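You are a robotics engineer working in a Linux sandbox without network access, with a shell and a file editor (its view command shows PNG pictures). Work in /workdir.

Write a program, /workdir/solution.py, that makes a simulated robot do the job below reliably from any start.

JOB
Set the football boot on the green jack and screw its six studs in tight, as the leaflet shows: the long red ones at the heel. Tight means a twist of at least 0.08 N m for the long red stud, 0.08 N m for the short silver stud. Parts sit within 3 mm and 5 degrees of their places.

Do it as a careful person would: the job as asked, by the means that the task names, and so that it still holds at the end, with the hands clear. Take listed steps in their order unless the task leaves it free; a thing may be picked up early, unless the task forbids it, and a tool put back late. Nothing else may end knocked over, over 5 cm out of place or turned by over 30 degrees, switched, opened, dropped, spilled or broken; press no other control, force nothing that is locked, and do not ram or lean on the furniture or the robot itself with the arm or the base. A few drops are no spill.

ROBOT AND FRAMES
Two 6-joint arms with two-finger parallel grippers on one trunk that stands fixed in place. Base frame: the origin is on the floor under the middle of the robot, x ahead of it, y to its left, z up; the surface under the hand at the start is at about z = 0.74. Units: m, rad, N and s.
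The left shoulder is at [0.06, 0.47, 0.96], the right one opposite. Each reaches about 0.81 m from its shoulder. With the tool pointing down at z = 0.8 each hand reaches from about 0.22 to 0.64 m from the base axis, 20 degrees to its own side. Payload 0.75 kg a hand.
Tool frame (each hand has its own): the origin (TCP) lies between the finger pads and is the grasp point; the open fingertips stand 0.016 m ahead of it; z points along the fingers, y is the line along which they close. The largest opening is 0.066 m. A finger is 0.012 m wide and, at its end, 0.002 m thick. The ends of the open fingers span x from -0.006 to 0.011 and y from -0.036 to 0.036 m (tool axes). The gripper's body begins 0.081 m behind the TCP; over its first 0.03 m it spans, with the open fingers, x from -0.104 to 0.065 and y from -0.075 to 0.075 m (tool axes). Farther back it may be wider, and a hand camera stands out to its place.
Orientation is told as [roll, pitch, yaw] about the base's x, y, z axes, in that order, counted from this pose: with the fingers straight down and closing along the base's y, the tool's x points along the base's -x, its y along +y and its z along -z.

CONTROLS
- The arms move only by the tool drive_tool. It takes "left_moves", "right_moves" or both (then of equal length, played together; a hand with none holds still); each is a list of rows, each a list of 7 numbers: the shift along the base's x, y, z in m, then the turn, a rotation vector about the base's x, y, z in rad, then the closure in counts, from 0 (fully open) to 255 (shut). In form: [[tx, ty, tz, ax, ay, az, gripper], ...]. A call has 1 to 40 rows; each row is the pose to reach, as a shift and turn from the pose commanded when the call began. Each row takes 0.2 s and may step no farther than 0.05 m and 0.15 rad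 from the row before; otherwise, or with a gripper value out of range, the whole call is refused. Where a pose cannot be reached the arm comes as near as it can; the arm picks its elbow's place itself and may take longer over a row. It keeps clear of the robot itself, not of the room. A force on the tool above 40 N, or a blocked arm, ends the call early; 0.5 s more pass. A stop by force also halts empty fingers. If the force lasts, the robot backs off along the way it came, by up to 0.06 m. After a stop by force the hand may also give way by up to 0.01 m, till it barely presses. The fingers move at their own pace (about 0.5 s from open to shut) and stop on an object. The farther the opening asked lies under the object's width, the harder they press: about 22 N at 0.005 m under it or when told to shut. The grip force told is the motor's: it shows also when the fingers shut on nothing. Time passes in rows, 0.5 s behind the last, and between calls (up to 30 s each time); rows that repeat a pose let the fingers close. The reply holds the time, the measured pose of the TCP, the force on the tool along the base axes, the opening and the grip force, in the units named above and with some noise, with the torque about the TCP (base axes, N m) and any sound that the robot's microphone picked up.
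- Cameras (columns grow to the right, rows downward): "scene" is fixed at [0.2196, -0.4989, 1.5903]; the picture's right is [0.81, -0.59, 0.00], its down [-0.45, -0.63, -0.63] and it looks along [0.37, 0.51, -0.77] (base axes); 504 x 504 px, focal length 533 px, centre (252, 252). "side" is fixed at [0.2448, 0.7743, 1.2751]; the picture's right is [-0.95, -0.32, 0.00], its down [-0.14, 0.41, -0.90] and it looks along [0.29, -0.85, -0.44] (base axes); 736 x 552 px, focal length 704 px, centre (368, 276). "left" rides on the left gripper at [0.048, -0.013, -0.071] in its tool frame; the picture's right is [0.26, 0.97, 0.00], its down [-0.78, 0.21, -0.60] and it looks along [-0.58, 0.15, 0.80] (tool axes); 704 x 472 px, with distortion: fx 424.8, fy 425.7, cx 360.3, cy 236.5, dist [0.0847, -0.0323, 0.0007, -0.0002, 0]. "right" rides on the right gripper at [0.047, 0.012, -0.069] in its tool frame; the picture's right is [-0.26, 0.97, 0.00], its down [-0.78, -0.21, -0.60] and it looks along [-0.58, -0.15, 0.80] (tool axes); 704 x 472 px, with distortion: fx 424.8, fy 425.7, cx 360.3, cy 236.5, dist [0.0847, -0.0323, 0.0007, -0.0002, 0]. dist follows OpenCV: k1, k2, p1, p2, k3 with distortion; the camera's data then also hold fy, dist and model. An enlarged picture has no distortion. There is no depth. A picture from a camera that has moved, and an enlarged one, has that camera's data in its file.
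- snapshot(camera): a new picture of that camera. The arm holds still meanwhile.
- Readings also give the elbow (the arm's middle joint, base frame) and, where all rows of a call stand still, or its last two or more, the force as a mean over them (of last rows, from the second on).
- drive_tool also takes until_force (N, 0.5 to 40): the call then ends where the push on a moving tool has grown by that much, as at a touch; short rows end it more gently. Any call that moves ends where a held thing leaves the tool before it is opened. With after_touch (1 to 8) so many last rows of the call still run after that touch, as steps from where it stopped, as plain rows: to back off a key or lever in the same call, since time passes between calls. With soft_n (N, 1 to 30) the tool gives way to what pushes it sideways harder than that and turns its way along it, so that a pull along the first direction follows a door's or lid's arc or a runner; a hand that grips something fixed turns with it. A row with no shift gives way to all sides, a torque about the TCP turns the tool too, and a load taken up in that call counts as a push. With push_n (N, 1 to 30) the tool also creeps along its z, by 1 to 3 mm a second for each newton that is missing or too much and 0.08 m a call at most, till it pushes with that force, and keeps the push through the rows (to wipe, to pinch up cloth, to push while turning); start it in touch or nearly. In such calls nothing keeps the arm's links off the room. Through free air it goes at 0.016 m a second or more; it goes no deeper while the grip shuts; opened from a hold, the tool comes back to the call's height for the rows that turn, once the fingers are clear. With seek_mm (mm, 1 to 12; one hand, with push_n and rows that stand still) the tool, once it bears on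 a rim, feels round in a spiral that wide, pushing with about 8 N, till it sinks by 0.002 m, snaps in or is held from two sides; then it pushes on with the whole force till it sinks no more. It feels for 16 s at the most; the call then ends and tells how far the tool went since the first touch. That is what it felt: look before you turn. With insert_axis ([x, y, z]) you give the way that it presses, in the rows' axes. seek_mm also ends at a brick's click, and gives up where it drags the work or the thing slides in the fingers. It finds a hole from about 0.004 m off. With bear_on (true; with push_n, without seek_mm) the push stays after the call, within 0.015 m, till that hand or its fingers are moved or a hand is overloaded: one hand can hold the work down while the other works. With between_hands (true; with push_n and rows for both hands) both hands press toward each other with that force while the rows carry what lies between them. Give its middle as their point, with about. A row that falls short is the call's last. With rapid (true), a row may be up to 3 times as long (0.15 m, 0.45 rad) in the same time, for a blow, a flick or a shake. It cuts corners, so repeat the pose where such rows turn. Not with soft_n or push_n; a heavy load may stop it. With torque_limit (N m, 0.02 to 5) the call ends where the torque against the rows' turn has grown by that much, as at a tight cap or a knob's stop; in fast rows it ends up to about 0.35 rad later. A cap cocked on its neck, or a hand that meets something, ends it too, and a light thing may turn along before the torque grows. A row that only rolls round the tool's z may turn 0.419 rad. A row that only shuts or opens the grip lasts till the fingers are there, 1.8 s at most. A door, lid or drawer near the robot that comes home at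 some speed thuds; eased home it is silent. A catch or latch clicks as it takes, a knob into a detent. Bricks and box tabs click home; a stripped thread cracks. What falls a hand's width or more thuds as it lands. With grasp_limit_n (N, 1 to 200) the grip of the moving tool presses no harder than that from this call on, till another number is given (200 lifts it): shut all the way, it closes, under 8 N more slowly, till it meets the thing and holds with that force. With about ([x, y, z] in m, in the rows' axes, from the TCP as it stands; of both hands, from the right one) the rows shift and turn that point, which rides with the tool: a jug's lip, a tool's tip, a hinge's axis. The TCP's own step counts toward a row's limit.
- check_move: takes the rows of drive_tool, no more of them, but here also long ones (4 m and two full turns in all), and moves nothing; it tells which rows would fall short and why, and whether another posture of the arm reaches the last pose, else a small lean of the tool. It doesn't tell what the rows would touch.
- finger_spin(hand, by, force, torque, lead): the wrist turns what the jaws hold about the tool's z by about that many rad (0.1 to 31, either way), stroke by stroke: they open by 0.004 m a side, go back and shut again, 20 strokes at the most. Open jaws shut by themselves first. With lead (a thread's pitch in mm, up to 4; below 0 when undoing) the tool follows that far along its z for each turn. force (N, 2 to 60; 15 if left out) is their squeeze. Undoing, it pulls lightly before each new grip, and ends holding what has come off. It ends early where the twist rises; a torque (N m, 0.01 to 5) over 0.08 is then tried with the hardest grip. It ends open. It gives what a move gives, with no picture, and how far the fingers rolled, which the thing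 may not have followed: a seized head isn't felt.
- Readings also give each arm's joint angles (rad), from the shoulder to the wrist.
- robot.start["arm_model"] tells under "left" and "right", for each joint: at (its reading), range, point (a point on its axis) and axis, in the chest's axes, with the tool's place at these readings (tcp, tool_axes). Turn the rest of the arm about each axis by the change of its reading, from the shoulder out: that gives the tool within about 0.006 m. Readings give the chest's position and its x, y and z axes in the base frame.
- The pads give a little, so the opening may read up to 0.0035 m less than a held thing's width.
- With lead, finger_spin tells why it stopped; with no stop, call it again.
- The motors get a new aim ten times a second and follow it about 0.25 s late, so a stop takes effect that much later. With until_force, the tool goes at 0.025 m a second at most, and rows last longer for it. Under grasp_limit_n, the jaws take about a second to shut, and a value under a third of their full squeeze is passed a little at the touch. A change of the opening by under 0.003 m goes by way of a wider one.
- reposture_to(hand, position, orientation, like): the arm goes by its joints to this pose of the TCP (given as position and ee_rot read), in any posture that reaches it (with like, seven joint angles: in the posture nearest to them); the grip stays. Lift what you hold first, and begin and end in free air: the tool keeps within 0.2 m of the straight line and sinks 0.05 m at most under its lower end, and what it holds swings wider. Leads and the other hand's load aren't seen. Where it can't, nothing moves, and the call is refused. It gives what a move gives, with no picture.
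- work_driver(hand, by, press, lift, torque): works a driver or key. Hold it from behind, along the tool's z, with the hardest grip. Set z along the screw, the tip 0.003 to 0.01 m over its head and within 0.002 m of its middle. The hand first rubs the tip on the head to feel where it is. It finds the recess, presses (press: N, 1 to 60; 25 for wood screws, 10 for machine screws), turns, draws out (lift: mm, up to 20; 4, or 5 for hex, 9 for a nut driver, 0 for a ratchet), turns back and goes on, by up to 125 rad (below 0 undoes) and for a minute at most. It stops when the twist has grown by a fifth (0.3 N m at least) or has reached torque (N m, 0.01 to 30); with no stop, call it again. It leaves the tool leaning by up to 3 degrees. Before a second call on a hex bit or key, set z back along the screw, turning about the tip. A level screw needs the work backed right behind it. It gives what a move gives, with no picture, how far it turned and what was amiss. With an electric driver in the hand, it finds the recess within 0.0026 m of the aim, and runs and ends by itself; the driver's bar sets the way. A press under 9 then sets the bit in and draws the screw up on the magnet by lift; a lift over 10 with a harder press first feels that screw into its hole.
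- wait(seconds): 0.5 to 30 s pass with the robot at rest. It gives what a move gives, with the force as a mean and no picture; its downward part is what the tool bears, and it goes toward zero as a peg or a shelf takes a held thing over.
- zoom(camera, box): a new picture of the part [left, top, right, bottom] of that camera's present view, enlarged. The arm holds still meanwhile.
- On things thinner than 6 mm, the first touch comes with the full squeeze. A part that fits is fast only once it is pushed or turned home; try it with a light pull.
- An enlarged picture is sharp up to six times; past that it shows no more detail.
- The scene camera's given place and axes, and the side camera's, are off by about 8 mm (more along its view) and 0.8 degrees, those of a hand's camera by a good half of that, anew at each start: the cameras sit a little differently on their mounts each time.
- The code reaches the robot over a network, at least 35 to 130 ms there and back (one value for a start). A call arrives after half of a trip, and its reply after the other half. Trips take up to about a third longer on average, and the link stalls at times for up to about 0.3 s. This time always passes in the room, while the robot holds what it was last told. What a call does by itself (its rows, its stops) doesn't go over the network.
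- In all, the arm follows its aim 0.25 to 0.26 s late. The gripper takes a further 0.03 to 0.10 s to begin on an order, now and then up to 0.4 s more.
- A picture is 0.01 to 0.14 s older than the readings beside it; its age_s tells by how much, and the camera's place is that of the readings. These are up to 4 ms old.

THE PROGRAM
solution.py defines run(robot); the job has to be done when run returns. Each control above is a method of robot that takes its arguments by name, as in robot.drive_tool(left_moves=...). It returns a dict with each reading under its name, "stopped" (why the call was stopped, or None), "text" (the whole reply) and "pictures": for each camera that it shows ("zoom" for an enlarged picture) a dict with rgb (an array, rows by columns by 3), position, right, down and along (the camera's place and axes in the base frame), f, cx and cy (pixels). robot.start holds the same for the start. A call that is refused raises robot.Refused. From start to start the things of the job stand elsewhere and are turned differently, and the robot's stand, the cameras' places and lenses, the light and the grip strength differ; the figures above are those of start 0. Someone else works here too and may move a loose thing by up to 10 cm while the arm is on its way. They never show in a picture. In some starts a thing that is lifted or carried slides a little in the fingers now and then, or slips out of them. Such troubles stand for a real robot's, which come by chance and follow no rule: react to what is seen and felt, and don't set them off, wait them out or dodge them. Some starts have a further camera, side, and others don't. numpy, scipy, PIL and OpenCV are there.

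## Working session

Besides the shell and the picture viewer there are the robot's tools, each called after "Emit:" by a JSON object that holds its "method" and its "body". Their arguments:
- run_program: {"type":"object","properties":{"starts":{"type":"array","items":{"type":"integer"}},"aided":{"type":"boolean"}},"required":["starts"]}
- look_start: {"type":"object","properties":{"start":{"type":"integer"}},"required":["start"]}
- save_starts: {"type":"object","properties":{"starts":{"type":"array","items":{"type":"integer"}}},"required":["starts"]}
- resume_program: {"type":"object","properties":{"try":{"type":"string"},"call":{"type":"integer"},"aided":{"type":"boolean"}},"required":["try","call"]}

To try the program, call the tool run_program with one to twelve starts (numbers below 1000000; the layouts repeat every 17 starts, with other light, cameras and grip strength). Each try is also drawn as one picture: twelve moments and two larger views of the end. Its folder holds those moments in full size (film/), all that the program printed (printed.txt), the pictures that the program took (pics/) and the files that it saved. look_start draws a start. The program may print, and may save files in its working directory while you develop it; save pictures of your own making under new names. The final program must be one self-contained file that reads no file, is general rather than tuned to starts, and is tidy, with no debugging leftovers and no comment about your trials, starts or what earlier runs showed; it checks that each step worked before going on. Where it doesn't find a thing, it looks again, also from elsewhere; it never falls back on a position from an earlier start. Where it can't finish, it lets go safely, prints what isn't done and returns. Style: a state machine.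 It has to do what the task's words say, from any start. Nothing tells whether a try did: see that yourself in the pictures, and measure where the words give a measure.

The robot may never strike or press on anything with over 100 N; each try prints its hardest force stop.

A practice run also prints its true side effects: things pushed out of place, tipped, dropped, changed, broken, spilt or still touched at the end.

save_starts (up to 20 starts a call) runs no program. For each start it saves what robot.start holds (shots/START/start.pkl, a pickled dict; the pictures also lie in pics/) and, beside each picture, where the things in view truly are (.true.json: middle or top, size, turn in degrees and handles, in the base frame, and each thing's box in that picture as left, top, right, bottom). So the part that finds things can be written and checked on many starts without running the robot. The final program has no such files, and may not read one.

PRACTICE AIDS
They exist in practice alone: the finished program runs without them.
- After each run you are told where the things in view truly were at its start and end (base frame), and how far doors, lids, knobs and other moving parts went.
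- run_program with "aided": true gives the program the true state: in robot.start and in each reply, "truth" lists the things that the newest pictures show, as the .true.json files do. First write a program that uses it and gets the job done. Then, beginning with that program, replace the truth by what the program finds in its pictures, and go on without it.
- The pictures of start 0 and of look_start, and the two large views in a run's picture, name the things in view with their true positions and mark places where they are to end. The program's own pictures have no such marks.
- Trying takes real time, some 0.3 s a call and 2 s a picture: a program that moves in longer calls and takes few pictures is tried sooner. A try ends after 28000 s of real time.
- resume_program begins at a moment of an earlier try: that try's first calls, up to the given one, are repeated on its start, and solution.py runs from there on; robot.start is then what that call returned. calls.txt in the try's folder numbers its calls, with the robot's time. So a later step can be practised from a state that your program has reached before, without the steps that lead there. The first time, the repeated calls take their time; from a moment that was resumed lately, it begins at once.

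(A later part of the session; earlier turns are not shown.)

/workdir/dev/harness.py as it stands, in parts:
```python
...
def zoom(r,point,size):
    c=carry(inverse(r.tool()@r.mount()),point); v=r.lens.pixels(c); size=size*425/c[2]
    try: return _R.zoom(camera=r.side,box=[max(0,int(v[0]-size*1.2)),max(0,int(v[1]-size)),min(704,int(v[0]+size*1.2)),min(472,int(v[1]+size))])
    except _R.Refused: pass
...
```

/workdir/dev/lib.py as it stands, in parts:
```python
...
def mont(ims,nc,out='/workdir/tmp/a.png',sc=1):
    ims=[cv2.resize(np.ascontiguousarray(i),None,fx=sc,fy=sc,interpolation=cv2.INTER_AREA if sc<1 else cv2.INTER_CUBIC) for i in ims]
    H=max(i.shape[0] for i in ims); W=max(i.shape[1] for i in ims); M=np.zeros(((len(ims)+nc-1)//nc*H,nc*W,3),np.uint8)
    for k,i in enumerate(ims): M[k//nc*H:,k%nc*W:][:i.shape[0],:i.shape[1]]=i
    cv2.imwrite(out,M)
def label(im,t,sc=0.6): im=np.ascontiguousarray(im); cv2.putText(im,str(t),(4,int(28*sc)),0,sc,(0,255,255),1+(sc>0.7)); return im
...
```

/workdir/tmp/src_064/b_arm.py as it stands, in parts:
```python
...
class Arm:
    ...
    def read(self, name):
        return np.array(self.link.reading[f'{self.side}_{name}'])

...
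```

Emit:
{"method": "run_program", "body": {"starts": [532190,140794,703835,684626,451744,599033,766944,20475,228434,301010,786157,897440]}}

```text
start 532190: the program ran to its end; ended at 3059 s after 1284 calls; force stops 0; side effects: none; picture: runs/064_start532190/film.png
truly, at the start (base frame, m): football boot middle [0.602, 0.336, 0.816], turned -164.0 degrees; long red stud middle [0.455, -0.283, 0.767], turned -124.0 degrees; long red stud middle [0.552, -0.228, 0.767], turned -124.0 degrees; short silver stud middle [0.511, -0.2, 0.764], turned -124.0 degrees; short silver stud middle [0.483, -0.242, 0.764], turned -124.0 degrees; short silver stud middle [0.524, -0.27, 0.764], turned -124.0 degrees; short silver stud middle [0.497, -0.311, 0.764], turned -124.0 degrees; stud block middle [0.504, -0.256, 0.75], turned -124.0 degrees
truly, at the end (base frame, m): football boot middle [0.61, 0.031, 0.844], turned 180.0 degrees; long red stud middle [0.59, 0.117, 0.904], turned 175.0 degrees; long red stud middle [0.631, 0.117, 0.904], turned 177.0 degrees; short silver stud middle [0.583, -0.046, 0.902], turned 128.0 degrees; short silver stud middle [0.586, 0.003, 0.902], turned 125.0 degrees; short silver stud middle [0.631, -0.046, 0.902], turned 120.0 degrees; short silver stud middle [0.636, 0.003, 0.902], turned 121.0 degrees; stud block middle [0.502, -0.256, 0.75], turned -123.0 degrees; carrying board middle [0.603, 0.336, 0.787], turned -164.0 degrees
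inspect_boot: the boot has rolled on the jack
check_stud: the stud is not seen in its socket
inspect_boot: the boot has rolled on the jack
Done: the boot is on the jack, with six tight studs.

start 140794: the program ran to its end; ended at 2782 s after 1214 calls; force stops 0; side effects: none; picture: runs/064_start140794/film.png
truly, at the start (base frame, m): football boot middle [0.568, 0.277, 0.816], turned -147.0 degrees; long red stud middle [0.53, -0.338, 0.767], turned -119.0 degrees; long red stud middle [0.622, -0.274, 0.767], turned -119.0 degrees; short silver stud middle [0.579, -0.25, 0.764], turned -119.0 degrees; short silver stud middle [0.554, -0.294, 0.764], turned -119.0 degrees; short silver stud middle [0.598, -0.318, 0.764], turned -119.0 degrees; short silver stud middle [0.574, -0.362, 0.764], turned -119.0 degrees; stud block middle [0.576, -0.306, 0.75], turned -119.0 degrees
truly, at the end (base frame, m): football boot middle [0.559, -0.02, 0.844], turned 180.0 degrees; long red stud middle [0.54, 0.067, 0.904], turned 109.0 degrees; long red stud middle [0.581, 0.067, 0.904], turned 172.0 degrees; short silver stud middle [0.581, -0.097, 0.902], turned 126.0 degrees; short silver stud middle [0.533, -0.096, 0.902], turned 128.0 degrees; short silver stud middle [0.536, -0.047, 0.902], turned 132.0 degrees; short silver stud middle [0.586, -0.047, 0.902], turned 128.0 degrees; stud block middle [0.575, -0.306, 0.75], turned -119.0 degrees; carrying board middle [0.569, 0.277, 0.787], turned -147.0 degrees
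inspect_boot: the boot has rolled on the jack
Done: the boot is on the jack, with six tight studs.

start 703835: the program ran to its end; ended at 2756 s after 1210 calls; force stops 0; side effects: none; picture: runs/064_start703835/film.png
truly, at the start (base frame, m): football boot middle [0.615, 0.272, 0.816], turned 162.0 degrees; long red stud middle [0.462, -0.308, 0.767], turned -79.0 degrees; long red stud middle [0.491, -0.2, 0.767], turned -79.0 degrees; short silver stud middle [0.442, -0.21, 0.764], turned -79.0 degrees; short silver stud middle [0.452, -0.259, 0.764], turned -79.0 degrees; short silver stud middle [0.501, -0.249, 0.764], turned -79.0 degrees; short silver stud middle [0.511, -0.298, 0.764], turned -79.0 degrees; stud block middle [0.477, -0.254, 0.75], turned -79.0 degrees; carrying board middle [0.615, 0.271, 0.787], turned 162.0 degrees
truly, at the end (base frame, m): football boot middle [0.56, -0.02, 0.844], turned 180.0 degrees; long red stud middle [0.581, 0.067, 0.904], turned -128.0 degrees; long red stud middle [0.54, 0.067, 0.904], turned 169.0 degrees; short silver stud middle [0.581, -0.097, 0.902], turned -175.0 degrees; short silver stud middle [0.536, -0.047, 0.902], turned -169.0 degrees; short silver stud middle [0.533, -0.096, 0.902], turned -172.0 degrees; short silver stud middle [0.586, -0.047, 0.902], turned -171.0 degrees; stud block middle [0.476, -0.255, 0.75], turned -78.0 degrees; carrying board middle [0.606, 0.273, 0.787], turned 166.0 degrees
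Done: the boot is on the jack, with six tight studs.

start 684626: the program ran to its end; ended at 2755 s after 1193 calls; force stops 0; side effects: none; picture: runs/064_start684626/film.png
truly, at the start (base frame, m): football boot middle [0.444, 0.176, 0.816], turned 165.0 degrees; long red stud middle [0.5, -0.333, 0.767], turned -65.0 degrees; long red stud middle [0.503, -0.221, 0.767], turned -65.0 degrees; short silver stud middle [0.458, -0.242, 0.764], turned -65.0 degrees; short silver stud middle [0.479, -0.287, 0.764], turned -65.0 degrees; short silver stud middle [0.524, -0.266, 0.764], turned -65.0 degrees; short silver stud middle [0.545, -0.312, 0.764], turned -65.0 degrees; carrying board middle [0.445, 0.176, 0.787], turned 165.0 degrees; stud block middle [0.501, -0.277, 0.75], turned -65.0 degrees
truly, at the end (base frame, m): football boot middle [0.56, -0.019, 0.844], turned 180.0 degrees; long red stud middle [0.581, 0.067, 0.904], turned -128.0 degrees; long red stud middle [0.54, 0.067, 0.904], turned 170.0 degrees; short silver stud middle [0.536, -0.047, 0.902], turned -168.0 degrees; short silver stud middle [0.582, -0.096, 0.902], turned -175.0 degrees; short silver stud middle [0.534, -0.096, 0.902], turned -172.0 degrees; short silver stud middle [0.586, -0.047, 0.902], turned -172.0 degrees; stud block middle [0.5, -0.277, 0.75], turned -65.0 degrees; carrying board middle [0.444, 0.176, 0.787], turned 165.0 degrees
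Done: the boot is on the jack, with six tight studs.

start 451744: the program ran to its end; ended at 2816 s after 1205 calls; force stops 0; side effects: none; picture: runs/064_start451744/film.png
truly, at the start (base frame, m): football boot middle [0.534, 0.265, 0.816], turned -147.0 degrees; long red stud middle [0.44, -0.292, 0.767], turned -111.0 degrees; long red stud middle [0.522, -0.216, 0.767], turned -111.0 degrees; short silver stud middle [0.475, -0.198, 0.764], turned -111.0 degrees; short silver stud middle [0.458, -0.245, 0.764], turned -111.0 degrees; short silver stud middle [0.504, -0.263, 0.764], turned -111.0 degrees; short silver stud middle [0.487, -0.31, 0.764], turned -111.0 degrees; stud block middle [0.481, -0.254, 0.75], turned -111.0 degrees
truly, at the end (base frame, m): football boot middle [0.56, -0.02, 0.844], turned 180.0 degrees; long red stud middle [0.54, 0.067, 0.904], turned 109.0 degrees; long red stud middle [0.581, 0.067, 0.904], turned 171.0 degrees; short silver stud middle [0.581, -0.097, 0.902], turned 125.0 degrees; short silver stud middle [0.533, -0.096, 0.902], turned -171.0 degrees; short silver stud middle [0.536, -0.047, 0.902], turned 131.0 degrees; short silver stud middle [0.586, -0.047, 0.902], turned 128.0 degrees; stud block middle [0.48, -0.253, 0.75], turned -111.0 degrees; carrying board middle [0.534, 0.265, 0.787], turned -147.0 degrees
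inspect_boot: the boot has rolled on the jack
Done: the boot is on the jack, with six tight studs.

start 599033: the program ran to its end; ended at 2790 s after 1202 calls; force stops 0; side effects: none; picture: runs/064_start599033/film.png
truly, at the start (base frame, m): football boot middle [0.538, 0.283, 0.816], turned -146.0 degrees; long red stud middle [0.427, -0.353, 0.767], turned -116.0 degrees; long red stud middle [0.516, -0.285, 0.767], turned -116.0 degrees; short silver stud middle [0.471, -0.263, 0.764], turned -116.0 degrees; short silver stud middle [0.449, -0.308, 0.764], turned -116.0 degrees; short silver stud middle [0.494, -0.33, 0.764], turned -116.0 degrees; short silver stud middle [0.472, -0.375, 0.764], turned -116.0 degrees; stud block middle [0.472, -0.319, 0.75], turned -116.0 degrees; carrying board middle [0.538, 0.283, 0.787], turned -146.0 degrees
truly, at the end (base frame, m): football boot middle [0.56, -0.02, 0.844], turned 180.0 degrees; long red stud middle [0.54, 0.067, 0.904], turned 110.0 degrees; long red stud middle [0.581, 0.066, 0.904], turned 172.0 degrees; short silver stud middle [0.533, -0.097, 0.902], turned 128.0 degrees; short silver stud middle [0.581, -0.097, 0.902], turned -175.0 degrees; short silver stud middle [0.536, -0.047, 0.902], turned 130.0 degrees; short silver stud middle [0.586, -0.048, 0.902], turned 128.0 degrees; stud block middle [0.471, -0.319, 0.75], turned -116.0 degrees; carrying board middle [0.538, 0.283, 0.787], turned -146.0 degrees
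inspect_boot: the boot has rolled on the jack
Done: the boot is on the jack, with six tight studs.

start 766944: the program ran to its end; ended at 2879 s after 1228 calls; force stops 0; side effects: none; picture: runs/064_start766944/film.png
truly, at the start (base frame, m): football boot middle [0.453, 0.211, 0.816], turned 150.0 degrees; long red stud middle [0.406, -0.302, 0.767], turned -83.0 degrees; long red stud middle [0.444, -0.197, 0.767], turned -83.0 degrees; short silver stud middle [0.395, -0.203, 0.764], turned -83.0 degrees; short silver stud middle [0.4, -0.252, 0.764], turned -83.0 degrees; short silver stud middle [0.45, -0.247, 0.764], turned -83.0 degrees; short silver stud middle [0.456, -0.296, 0.764], turned -83.0 degrees; carrying board middle [0.453, 0.211, 0.787], turned 150.0 degrees; stud block middle [0.425, -0.25, 0.75], turned -83.0 degrees
truly, at the end (base frame, m): football boot middle [0.56, -0.02, 0.844], turned 180.0 degrees; long red stud middle [0.581, 0.067, 0.904], turned -129.0 degrees; long red stud middle [0.54, 0.067, 0.904], turned 170.0 degrees; short silver stud middle [0.533, -0.096, 0.902], turned -172.0 degrees; short silver stud middle [0.581, -0.096, 0.902], turned -174.0 degrees; short silver stud middle [0.536, -0.047, 0.902], turned 131.0 degrees; short silver stud middle [0.586, -0.047, 0.902], turned -171.0 degrees; stud block middle [0.425, -0.25, 0.75], turned -84.0 degrees; carrying board middle [0.468, 0.199, 0.787], turned 149.0 degrees
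lift_boot: stopped in row 11 (left hand): the held thing left the tool
inspect_boot: the boot has rolled on the jack
Done: the boot is on the jack, with six tight studs.

start 20475: the program ran to its end; ended at 2873 s after 1231 calls; force stops 0; side effects: none; picture: runs/064_start20475/film.png
truly, at the start (base frame, m): football boot middle [0.612, 0.259, 0.816], turned -167.0 degrees; long red stud middle [0.511, -0.374, 0.767], turned -78.0 degrees; long red stud middle [0.54, -0.266, 0.767], turned -78.0 degrees; short silver stud middle [0.491, -0.276, 0.764], turned -78.0 degrees; short silver stud middle [0.501, -0.325, 0.764], turned -78.0 degrees; short silver stud middle [0.55, -0.315, 0.764], turned -78.0 degrees; short silver stud middle [0.56, -0.364, 0.764], turned -78.0 degrees; stud block middle [0.525, -0.32, 0.75], turned -78.0 degrees; carrying board middle [0.612, 0.259, 0.787], turned -167.0 degrees
truly, at the end (base frame, m): football boot middle [0.56, -0.02, 0.844], turned 179.0 degrees; long red stud middle [0.581, 0.067, 0.904], turned -128.0 degrees; long red stud middle [0.54, 0.067, 0.904], turned 169.0 degrees; short silver stud middle [0.536, -0.047, 0.902], turned -169.0 degrees; short silver stud middle [0.581, -0.097, 0.902], turned -176.0 degrees; short silver stud middle [0.533, -0.096, 0.902], turned -172.0 degrees; short silver stud middle [0.586, -0.047, 0.902], turned -172.0 degrees; stud block middle [0.524, -0.32, 0.75], turned -77.0 degrees; carrying board middle [0.612, 0.259, 0.787], turned -167.0 degrees
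inspect_boot: the boot has rolled on the jack
inspect_boot: the boot has rolled on the jack
Done: the boot is on the jack, with six tight studs.

start 228434: the program ran to its end; ended at 3136 s after 1358 calls; force stops 0; side effects: none; picture: runs/064_start228434/film.png
truly, at the start (base frame, m): football boot middle [0.602, 0.336, 0.816], turned -164.0 degrees; long red stud middle [0.455, -0.283, 0.767], turned -124.0 degrees; long red stud middle [0.552, -0.228, 0.767], turned -124.0 degrees; short silver stud middle [0.511, -0.2, 0.764], turned -124.0 degrees; short silver stud middle [0.483, -0.242, 0.764], turned -124.0 degrees; short silver stud middle [0.524, -0.27, 0.764], turned -124.0 degrees; short silver stud middle [0.497, -0.311, 0.764], turned -124.0 degrees; stud block middle [0.504, -0.256, 0.75], turned -124.0 degrees
truly, at the end (base frame, m): football boot middle [0.61, 0.03, 0.844], turned 180.0 degrees; long red stud middle [0.59, 0.117, 0.904], turned 176.0 degrees; long red stud middle [0.631, 0.117, 0.904], turned 178.0 degrees; short silver stud middle [0.586, 0.003, 0.902], turned 124.0 degrees; short silver stud middle [0.584, -0.046, 0.902], turned 129.0 degrees; short silver stud middle [0.632, -0.046, 0.902], turned 119.0 degrees; short silver stud middle [0.636, 0.003, 0.902], turned 122.0 degrees; stud block middle [0.503, -0.256, 0.75], turned -124.0 degrees; carrying board middle [0.603, 0.336, 0.787], turned -164.0 degrees
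feel_for_pin: the pin does not enter the last
tighten_stud: stopped in row 5 (right hand): the held thing left the tool
inspect_boot: the boot has rolled on the jack
check_stud: the stud is not seen in its socket
inspect_boot: the boot has rolled on the jack
Done: the boot is on the jack, with six tight studs.

start 301010: the program ran to its end; ended at 2877 s after 1240 calls; force stops 0; side effects: none; picture: runs/064_start301010/film.png
truly, at the start (base frame, m): football boot middle [0.497, 0.253, 0.816], turned 156.0 degrees; long red stud middle [0.481, -0.32, 0.767], turned -75.0 degrees; long red stud middle [0.503, -0.21, 0.767], turned -75.0 degrees; short silver stud middle [0.455, -0.223, 0.764], turned -75.0 degrees; short silver stud middle [0.468, -0.271, 0.764], turned -75.0 degrees; short silver stud middle [0.516, -0.258, 0.764], turned -75.0 degrees; short silver stud middle [0.529, -0.307, 0.764], turned -75.0 degrees; carrying board middle [0.497, 0.253, 0.787], turned 156.0 degrees; stud block middle [0.492, -0.265, 0.75], turned -75.0 degrees
truly, at the end (base frame, m): football boot middle [0.559, -0.02, 0.844], turned 180.0 degrees; long red stud middle [0.581, 0.067, 0.904], turned -128.0 degrees; long red stud middle [0.54, 0.067, 0.904], turned 171.0 degrees; short silver stud middle [0.581, -0.097, 0.902], turned -175.0 degrees; short silver stud middle [0.536, -0.047, 0.902], turned -169.0 degrees; short silver stud middle [0.533, -0.096, 0.902], turned -173.0 degrees; short silver stud middle [0.586, -0.047, 0.902], turned -173.0 degrees; stud block middle [0.492, -0.264, 0.75], turned -75.0 degrees; carrying board middle [0.497, 0.253, 0.787], turned 156.0 degrees
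Done: the boot is on the jack, with six tight studs.

start 786157: the program ran to its end; ended at 2831 s after 1202 calls; force stops 0; side effects: none; picture: runs/064_start786157/film.png
truly, at the start (base frame, m): football boot middle [0.533, 0.267, 0.816], turned 169.0 degrees; long red stud middle [0.512, -0.346, 0.767], turned -90.0 degrees; long red stud middle [0.563, -0.246, 0.767], turned -90.0 degrees; short silver stud middle [0.513, -0.246, 0.764], turned -90.0 degrees; short silver stud middle [0.512, -0.296, 0.764], turned -90.0 degrees; short silver stud middle [0.562, -0.296, 0.764], turned -90.0 degrees; short silver stud middle [0.562, -0.346, 0.764], turned -90.0 degrees; carrying board middle [0.533, 0.267, 0.787], turned 169.0 degrees; stud block middle [0.537, -0.296, 0.75], turned -90.0 degrees
truly, at the end (base frame, m): football boot middle [0.559, -0.02, 0.844], turned 180.0 degrees; long red stud middle [0.58, 0.067, 0.904], turned -128.0 degrees; long red stud middle [0.539, 0.067, 0.904], turned 170.0 degrees; short silver stud middle [0.582, -0.096, 0.902], turned -175.0 degrees; short silver stud middle [0.536, -0.047, 0.902], turned -169.0 degrees; short silver stud middle [0.534, -0.096, 0.902], turned -173.0 degrees; short silver stud middle [0.586, -0.047, 0.902], turned -172.0 degrees; stud block middle [0.534, -0.296, 0.75], turned -90.0 degrees; carrying board middle [0.533, 0.267, 0.787], turned 169.0 degrees
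inspect_boot: the boot has rolled on the jack
Done: the boot is on the jack, with six tight studs.

start 897440: the program ran to its end; ended at 3007 s after 1265 calls; force stops 0; side effects: none; picture: runs/064_start897440/film.png
truly, at the start (base frame, m): football boot middle [0.539, 0.284, 0.816], turned 162.0 degrees; long red stud middle [0.446, -0.225, 0.767], turned -55.0 degrees; long red stud middle [0.43, -0.114, 0.767], turned -55.0 degrees; short silver stud middle [0.389, -0.143, 0.764], turned -55.0 degrees; short silver stud middle [0.418, -0.184, 0.764], turned -55.0 degrees; short silver stud middle [0.458, -0.155, 0.764], turned -55.0 degrees; short silver stud middle [0.487, -0.196, 0.764], turned -55.0 degrees; stud block middle [0.438, -0.17, 0.75], turned -55.0 degrees; carrying board middle [0.539, 0.284, 0.787], turned 162.0 degrees
truly, at the end (base frame, m): football boot middle [0.56, -0.019, 0.844], turned 179.0 degrees; long red stud middle [0.581, 0.067, 0.904], turned -128.0 degrees; long red stud middle [0.54, 0.067, 0.905], turned 170.0 degrees; short silver stud middle [0.582, -0.096, 0.902], turned -175.0 degrees; short silver stud middle [0.536, -0.047, 0.902], turned -169.0 degrees; short silver stud middle [0.534, -0.096, 0.902], turned -172.0 degrees; short silver stud middle [0.586, -0.047, 0.902], turned -172.0 degrees; stud block middle [0.438, -0.17, 0.75], turned -55.0 degrees; carrying board middle [0.539, 0.284, 0.787], turned 162.0 degrees
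inspect_boot: the boot has rolled on the jack
check_stud: the stud is not seen in its socket
inspect_boot: the boot has rolled on the jack
inspect_boot: the boot has rolled on the jack
inspect_boot: the boot has rolled on the jack
Done: the boot is on the jack, with six tight studs.
```

```bash
cd /workdir; ls runs/064_start897440; cat tmp/ends.py; python tmp/ends.py 064
```

```text
calls.txt
film
film.png
pics
printed.txt
solution.py
exec(open('/workdir/dev/lib.py').read())
ims=[]
for d in sorted(glob.glob('/workdir/runs/%s_*'%sys.argv[1])):
    f=sorted(glob.glob(d+'/pics/*.png'),key=lambda f:int(os.path.basename(f).split('_')[0]))[-1]
    i=cv2.imread(f); i=cv2.resize(i,(528,354),interpolation=cv2.INTER_AREA)
    ims.append(label(i,os.path.basename(d),0.5))
mont(ims,3)
```

View /workdir/tmp/a.png

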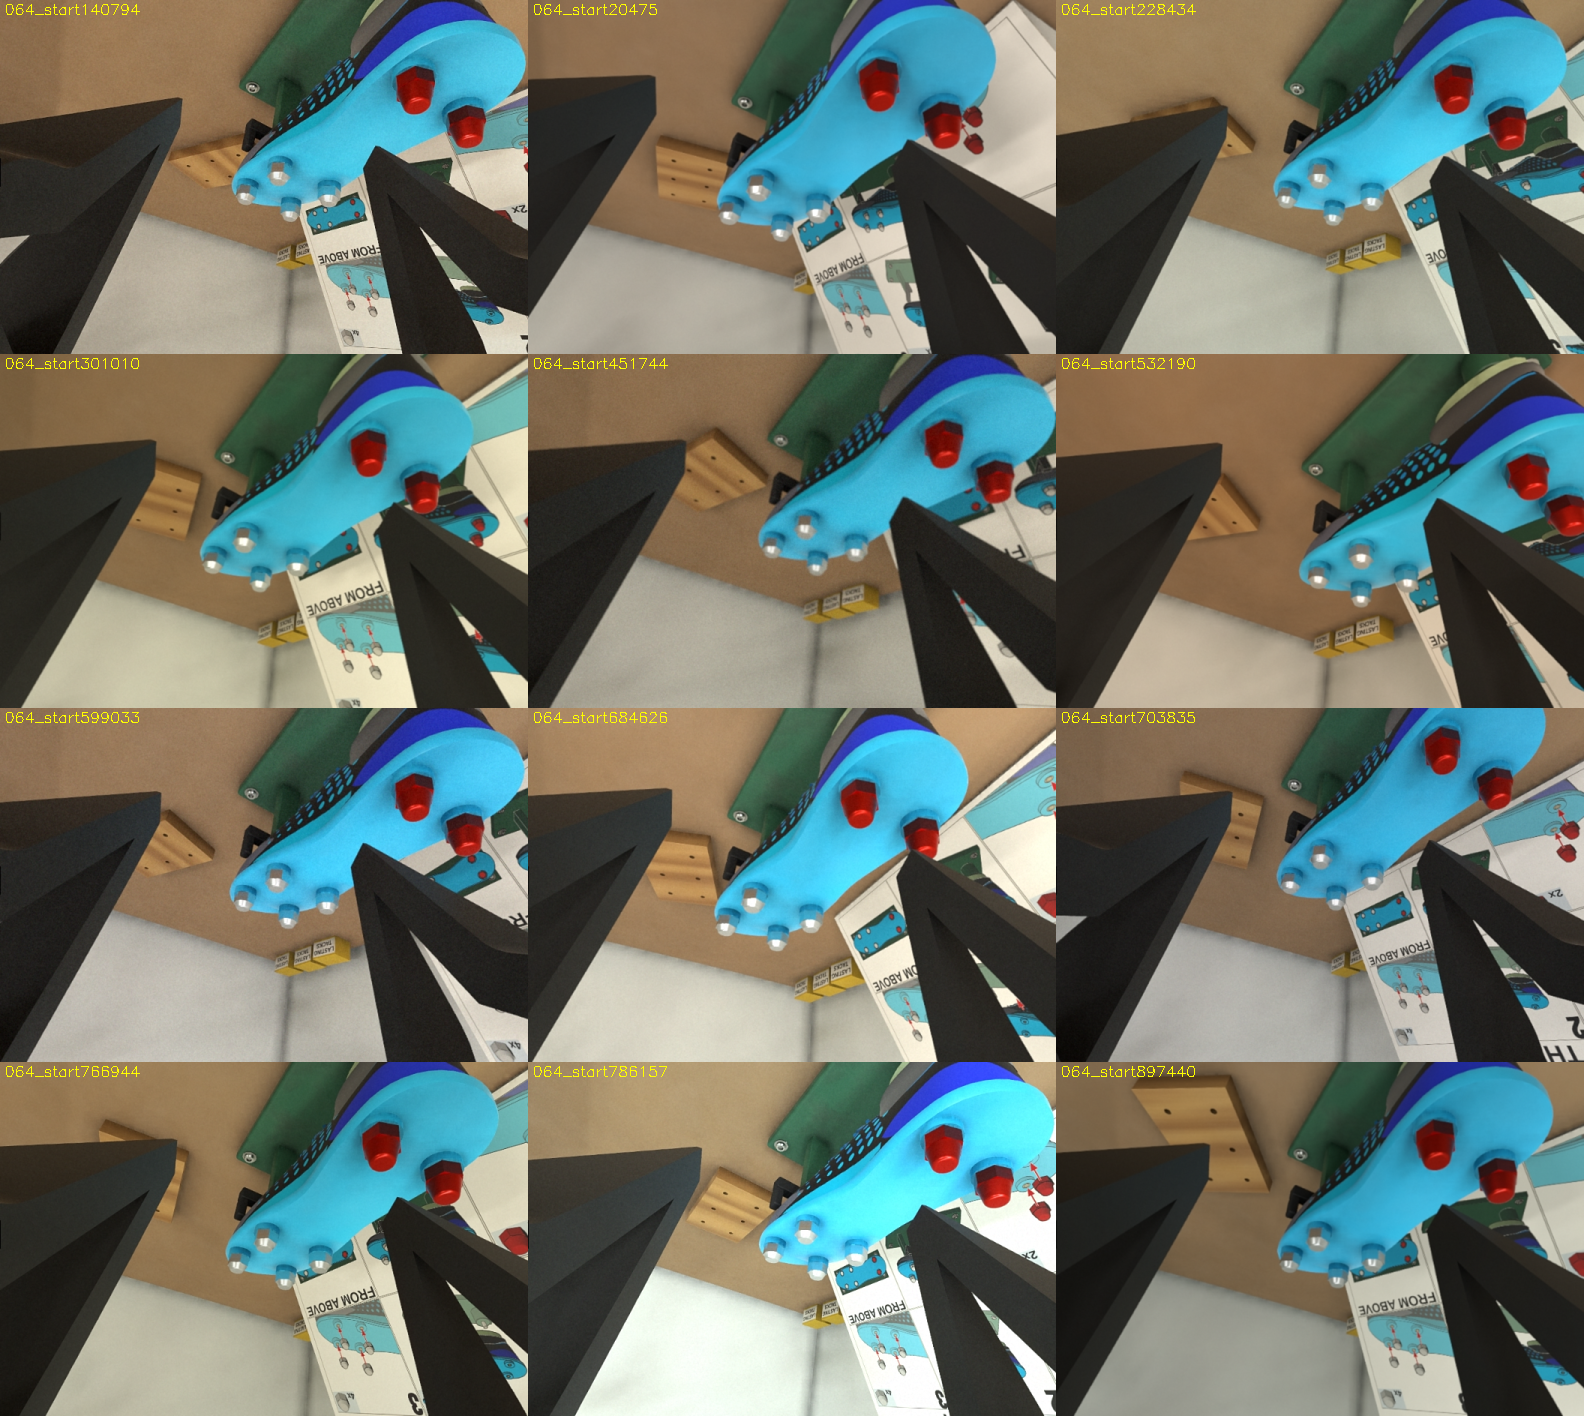

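View /workdir/runs/064_start897440/film.png

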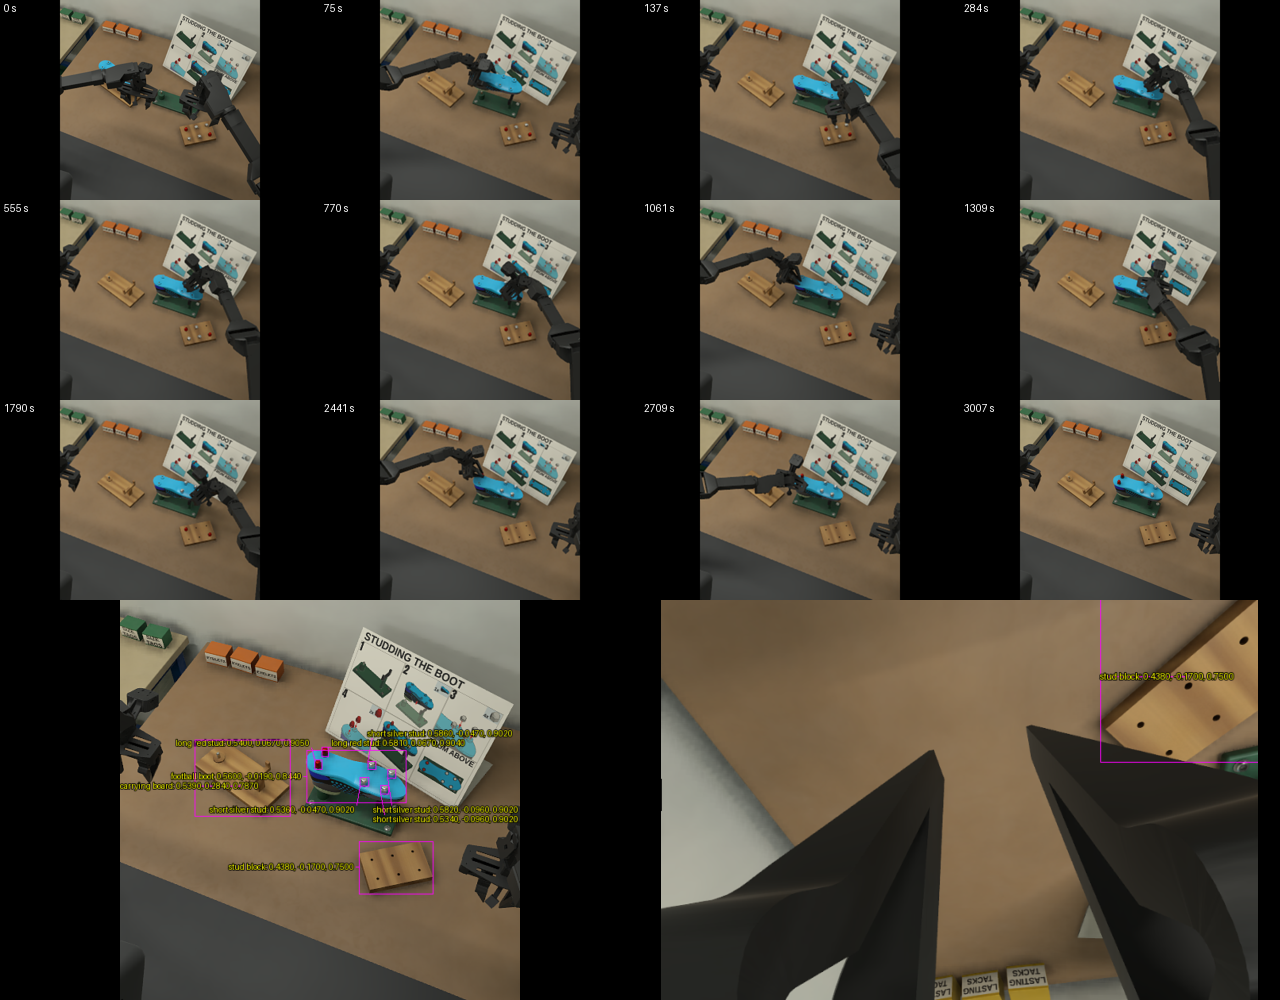

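```bash
cd /workdir && tail -32 runs/064_start897440/calls.txt | cut -c1-200; ls runs/064_start897440/pics | grep png | sort -n | tail -12; ls runs/064_start786157/pics | grep png | sort -n | tail -8; sed -n '/def turn_stud/,/def boss_grasp/p' solution.py
```

```text
1234 2940.3 s drive_tool
1235 2941.4 s drive_tool
1236 2945.3 s drive_tool
1237 2946.4 s drive_tool
1238 2948.2 s drive_tool
1239 2950.0 s drive_tool
1240 2951.8 s drive_tool
1241 2953.6 s drive_tool
1242 2955.0 s drive_tool
1243 2958.8 s drive_tool
1244 2960.0 s drive_tool
1245 2961.9 s drive_tool
1246 2963.8 s drive_tool
1247 2965.6 s drive_tool
1248 2967.4 s drive_tool
1249 2968.6 s drive_tool
1250 2972.4 s drive_tool
1251 2973.6 s drive_tool
1252 2975.3 s drive_tool
1253 2977.1 s drive_tool
1254 2978.9 s drive_tool
1255 2980.1 s drive_tool
1256 2981.9 s drive_tool
1257 2985.1 s drive_tool
1258 2987.3 s drive_tool
1259 2988.4 s drive_tool
1260 2988.5 s zoom
1261 2991.1 s drive_tool
1262 2995.9 s drive_tool
1263 3001.2 s drive_tool
1264 3001.2 s snapshot
1265 3006.7 s drive_tool
1163_zoom.png
1164_zoom.png
1169_zoom.png
1170_zoom.png
1178_zoom.png
1183_zoom.png
1185_zoom.png
1227_zoom.png
1269_zoom.png
1303_zoom.png
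1335_zoom.png
1339_left.png
1106_zoom.png
1108_zoom.png
1150_zoom.png
1192_zoom.png
1225_zoom.png
1260_zoom.png
1264_left.png
1276_left.png
```

```bash
cd /workdir && cmp solution.py tmp/solution_064.py && echo same && sed -n 1780,1967p solution.py
```

```text
same
        self.let_stud_stand(self.stroke)
        self.stud_height()
        return self.screw_stud

    def round_stud(self, turned):
        """The tool's pose with the fingers at the stud's flats, so far into a stroke."""
        place = self.socket()[:3, 3] + (2.8 * MM + 0.7 * max(self.heights[self.target], 0)) * Z
        return tool_at(place, leaning(self.heading - turned, self.lean), TIP_NEAR)

    def lengthwise(self):
        """The end of the stroke at which the fingers point more along the boot."""
        along = heading_of(self.socket()[:3, 1])
        return min((0, self.stroke), key=lambda turned: abs(wrapped(self.heading - turned - along, np.pi)))

    def turn_to(self, turned):
        shares = eased(int(abs(turned - self.turned) / self.stroke * 6) + 3)
        self.arm.glide([self.round_stud(self.turned + share * (turned - self.turned)) for share in (0, *shares)])
        self.turned = turned

    def new_grip(self):
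        """Opens the fingers, swings back to the start of the stroke and shuts them there; gives their gap."""
        arm = self.arm
        if self.turned:
            if not arm.opening:
                arm.grip(ROUND_STUD)
            self.turn_to(0)
            arm.allow_for(0.35 * arm.miss(self.round_stud(0)))
        miss = arm.miss(self.round_stud(0))
        if np.linalg.norm(miss[:2]) > 1.6 * MM or abs(miss[2]) > 2 * MM:
            arm.home_in(self.round_stud(0), 1.2 * MM, 1.5 * MM)
        gap = arm.grip(0)
        if gap < STUD_GAPS[0]:
            raise Setback('the fingers are not on the flats of a stud')
        return gap

    def stud_height(self):
        """How far the stud's hexagon stands over its socket, seen between the open fingers."""
        socket = self.socket()
        close_up = self.arm.close_up(socket[:3, 3] + 5 * MM * Z)
        stud = stud_in_socket(close_up, socket, self.heights[self.target])
        if stud is None:
            raise Setback('the stud is not seen in its socket')
        self.heights[self.target] = (stud - socket)[2, 3]
        return self.heights[self.target]

    def screw_stud(self):
        """Makes whole strokes until the stud is nearly down. What a short one lacks, the next grip makes up."""
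        height = self.heights[self.target]
        strokes = min(int(np.ceil((height - 0.5 * MM) / (PITCH / 6))), 10)
        if strokes < 3:
            return self.tighten_stud
        for _ in range(strokes):
            self.new_grip()
            self.turn_to(self.stroke)
            self.heights[self.target] -= PITCH / 6
        self.arm.grip(ROUND_STUD)
        if self.stud_height() > height - 0.3 * strokes * PITCH / 6:
            raise Setback('the stud does not go down')
        return self.screw_stud

    def tighten_stud(self):
        """Turns on in small steps until the stud stands and its hexagon prises the fingers apart.

        That takes their squeeze times the width of a flat, about 0.2 N m. A stud that has just stood
        but could not be checked is not turned again, which would roll the boot anew.
        """
        arm = self.arm
        if self.felt_tight == self.target:
            self.felt_tight = None
            return self.check_stud
        for _ in range(12):
            gap = self.new_grip()
            for turned in self.stroke * np.arange(1, 5) / 4:
                self.turn_to(turned)
                if arm.gap() > gap + 0.5 * MM:
                    arm.grip(CLEAR_OF_STUD)
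                    self.heights[self.target], self.felt_tight = 0, self.target
                    return self.check_stud
                gap = min(gap, arm.gap())
        raise Setback('the stud does not get tight')

    def check_stud(self):
        """Tightening rolls the boot; a light pinch on the stud brings it back. Then the stud must show down."""
        arm = self.arm
        self.turn_to(self.lengthwise())
        arm.home_in(self.round_stud(self.turned), 0.6 * MM, 2 * MM, 4)
        arm.grip(0, 6)
        arm.grip(CLEAR_OF_STUD)
        if abs(self.stud_height()) > 0.6 * MM:
            raise Setback('the stud does not show down on its socket')
        self.tight.add(self.target)
        self.step_done()
        self.withdraw(arm)
        return self.inspect_boot

    # ------------------------------------------------------------ keeping the work in order

    def free_arm(self):
        return self.right if self.left.holds(STUD_GAPS) else self.left

    def inspect_boot(self):
        """Sees whether the boot still stands level on the jack."""
        arm, boot = self.free_arm(), self.bench.where('boot')
        arm.opening = OPEN
        view = self.bench.look(arm, carry(boot, SOCKETS), -35 * DEG * arm.outward, 20 * DEG, 0.2, TABLE + 0.22)
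        roll = boot_roll(CloseUp(view), boot, self.heights)
        if roll is None:
            raise Setback('the boot is not made out on the jack')
        self.roll = roll
        if abs(roll) > LEVEL:
            self.remedy = self.level_boot
            raise Setback('the boot has rolled on the jack')
        self.park(arm)
        return self.begin_step if self.in_hand is None else self.carry_stud

    def boss_grasp(self, arm):
        """The tool's poses round the boss of a socket within reach: as the boot stands now, and when it is level."""
        boot, ways = self.bench.where('boot'), ((NEAR_HEEL, 45 * DEG), (NEAR_HEEL, 20 * DEG), (NEAR_BALL, 20 * DEG))
        for (socket, aside), lean in product(ways, np.arange(LEAN, FULL_LEAN - DEG, 2 * DEG)):
            place = carry(boot, SOCKETS[socket] - 3.5 * MM * Z)
            heading = arm.bearing(place) - aside * arm.outward
            level = tool_at(place + turn(heading * Z) @ (1.5 * MM * X), leaning(heading, lean), TIP_NEAR)
            start = rolled(boot, self.roll) @ inverse(boot) @ level
            if max(arm.stretch(start), arm.stretch(level)) < EASY_REACH:
                return start, level
        raise Setback(f'the {arm.side} hand cannot reach a socket to level the boot by')

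    def level_boot(self):
        """Takes the boss of a socket between the fingers and guides it back to its place."""
        arm, self.remedy = self.free_arm(), self.recover_stud if self.on_jack else self.recover_boot
        start, level = self.boss_grasp(arm)
        arm.opening, arm.point = CLEAR_OF_STUD, TIP_NEAR
        arm.swing(pose(0.05 * Z) @ start)
        arm.line(pose(0.02 * Z) @ start, 0.04)
        for height in (10 * MM, 0):
            arm.home_in(pose(height * Z) @ start, 1.5 * MM, MM, 4)
        arm.grip(2 * BOSS_RADIUS + 1.5 * MM)
        arm.glide(between(start, level, 0.01, TIP_NEAR))
        arm.grip(0, 6)
        arm.grip(CLEAR_OF_STUD)
        self.withdraw(arm)
        return self.inspect_boot if self.on_jack else self.check_boot

    def recover_stud(self):
        """Goes on from wherever the stud is now: in the hand, in its socket or in the block."""
        arm = self.arm
        self.withdraw(self.bench.other(arm))
        if self.in_hand is not None and arm.adrift and np.linalg.norm(arm.miss(self.stud_over(0))) < 0.02:
            return self.leave_stud
        if self.in_hand is None or not arm.holds(STUD_GAPS):
            self.in_hand = None
            arm.grip(CLEAR_OF_STUD)
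        self.withdraw(arm)
        return self.inspect_boot

    # ------------------------------------------------------------ ending

    def put_down(self, arm):
        """Lowers what a hand holds until it rests on something."""
        start, arm.load = arm.tool(), 0
        for depth in np.arange(0.01, carry(start, TIP)[2] - TABLE - 0.005, 0.01):
            goal = pose(-depth * Z) @ start
            arm.line(goal, 0.04, free=False)
            if arm.miss(goal)[2] < -0.012:
                break

    def give_up(self):
        for arm in self.bench.arms:
            with suppress(Setback):
                if self.in_hand is not None and arm.holds(STUD_GAPS):
                    self.withdraw(arm)
                    self.put_down(arm)
                elif arm.holds(BOOT_GAPS):
                    self.put_down(arm)
            with suppress(Setback):
                arm.grip(OPEN)
                self.withdraw(arm)
        return self.finish

    def finish(self):
        undone = ['the boot is not set level on the jack'] * (not self.on_jack or bool(abs(self.roll) > LEVEL))
        undone += [f'no tight stud at the {name}' for k, name in enumerate(SOCKET_NAMES) if k not in self.tight]
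        print(f'Not done: {"; ".join(undone)}.' if undone else 'Done: the boot is on the jack, with six tight studs.')


def run(robot):
    job = Job(robot)
    job.run(job.look_round)
```

```bash
cd /workdir && cat > tmp/lastzoom.py <<'E'
exec(open('/workdir/dev/lib.py').read())
ims=[]
for d in sys.argv[2:]:
    fs=sorted(glob.glob('/workdir/runs/%s/pics/*zoom.png'%d),key=lambda f:int(os.path.basename(f).split('_')[0]))[-int(sys.argv[1]):]
    for f in fs:
        i=cv2.imread(f); i=cv2.resize(i,(int(i.shape[1]*380/i.shape[0]),380),interpolation=cv2.INTER_AREA)
        ims.append(label(i,d+' '+os.path.basename(f),0.45))
mont(ims,int(sys.argv[1]))
E
python tmp/lastzoom.py 3 064_start897440 064_start786157
```

```text
(no output)
```

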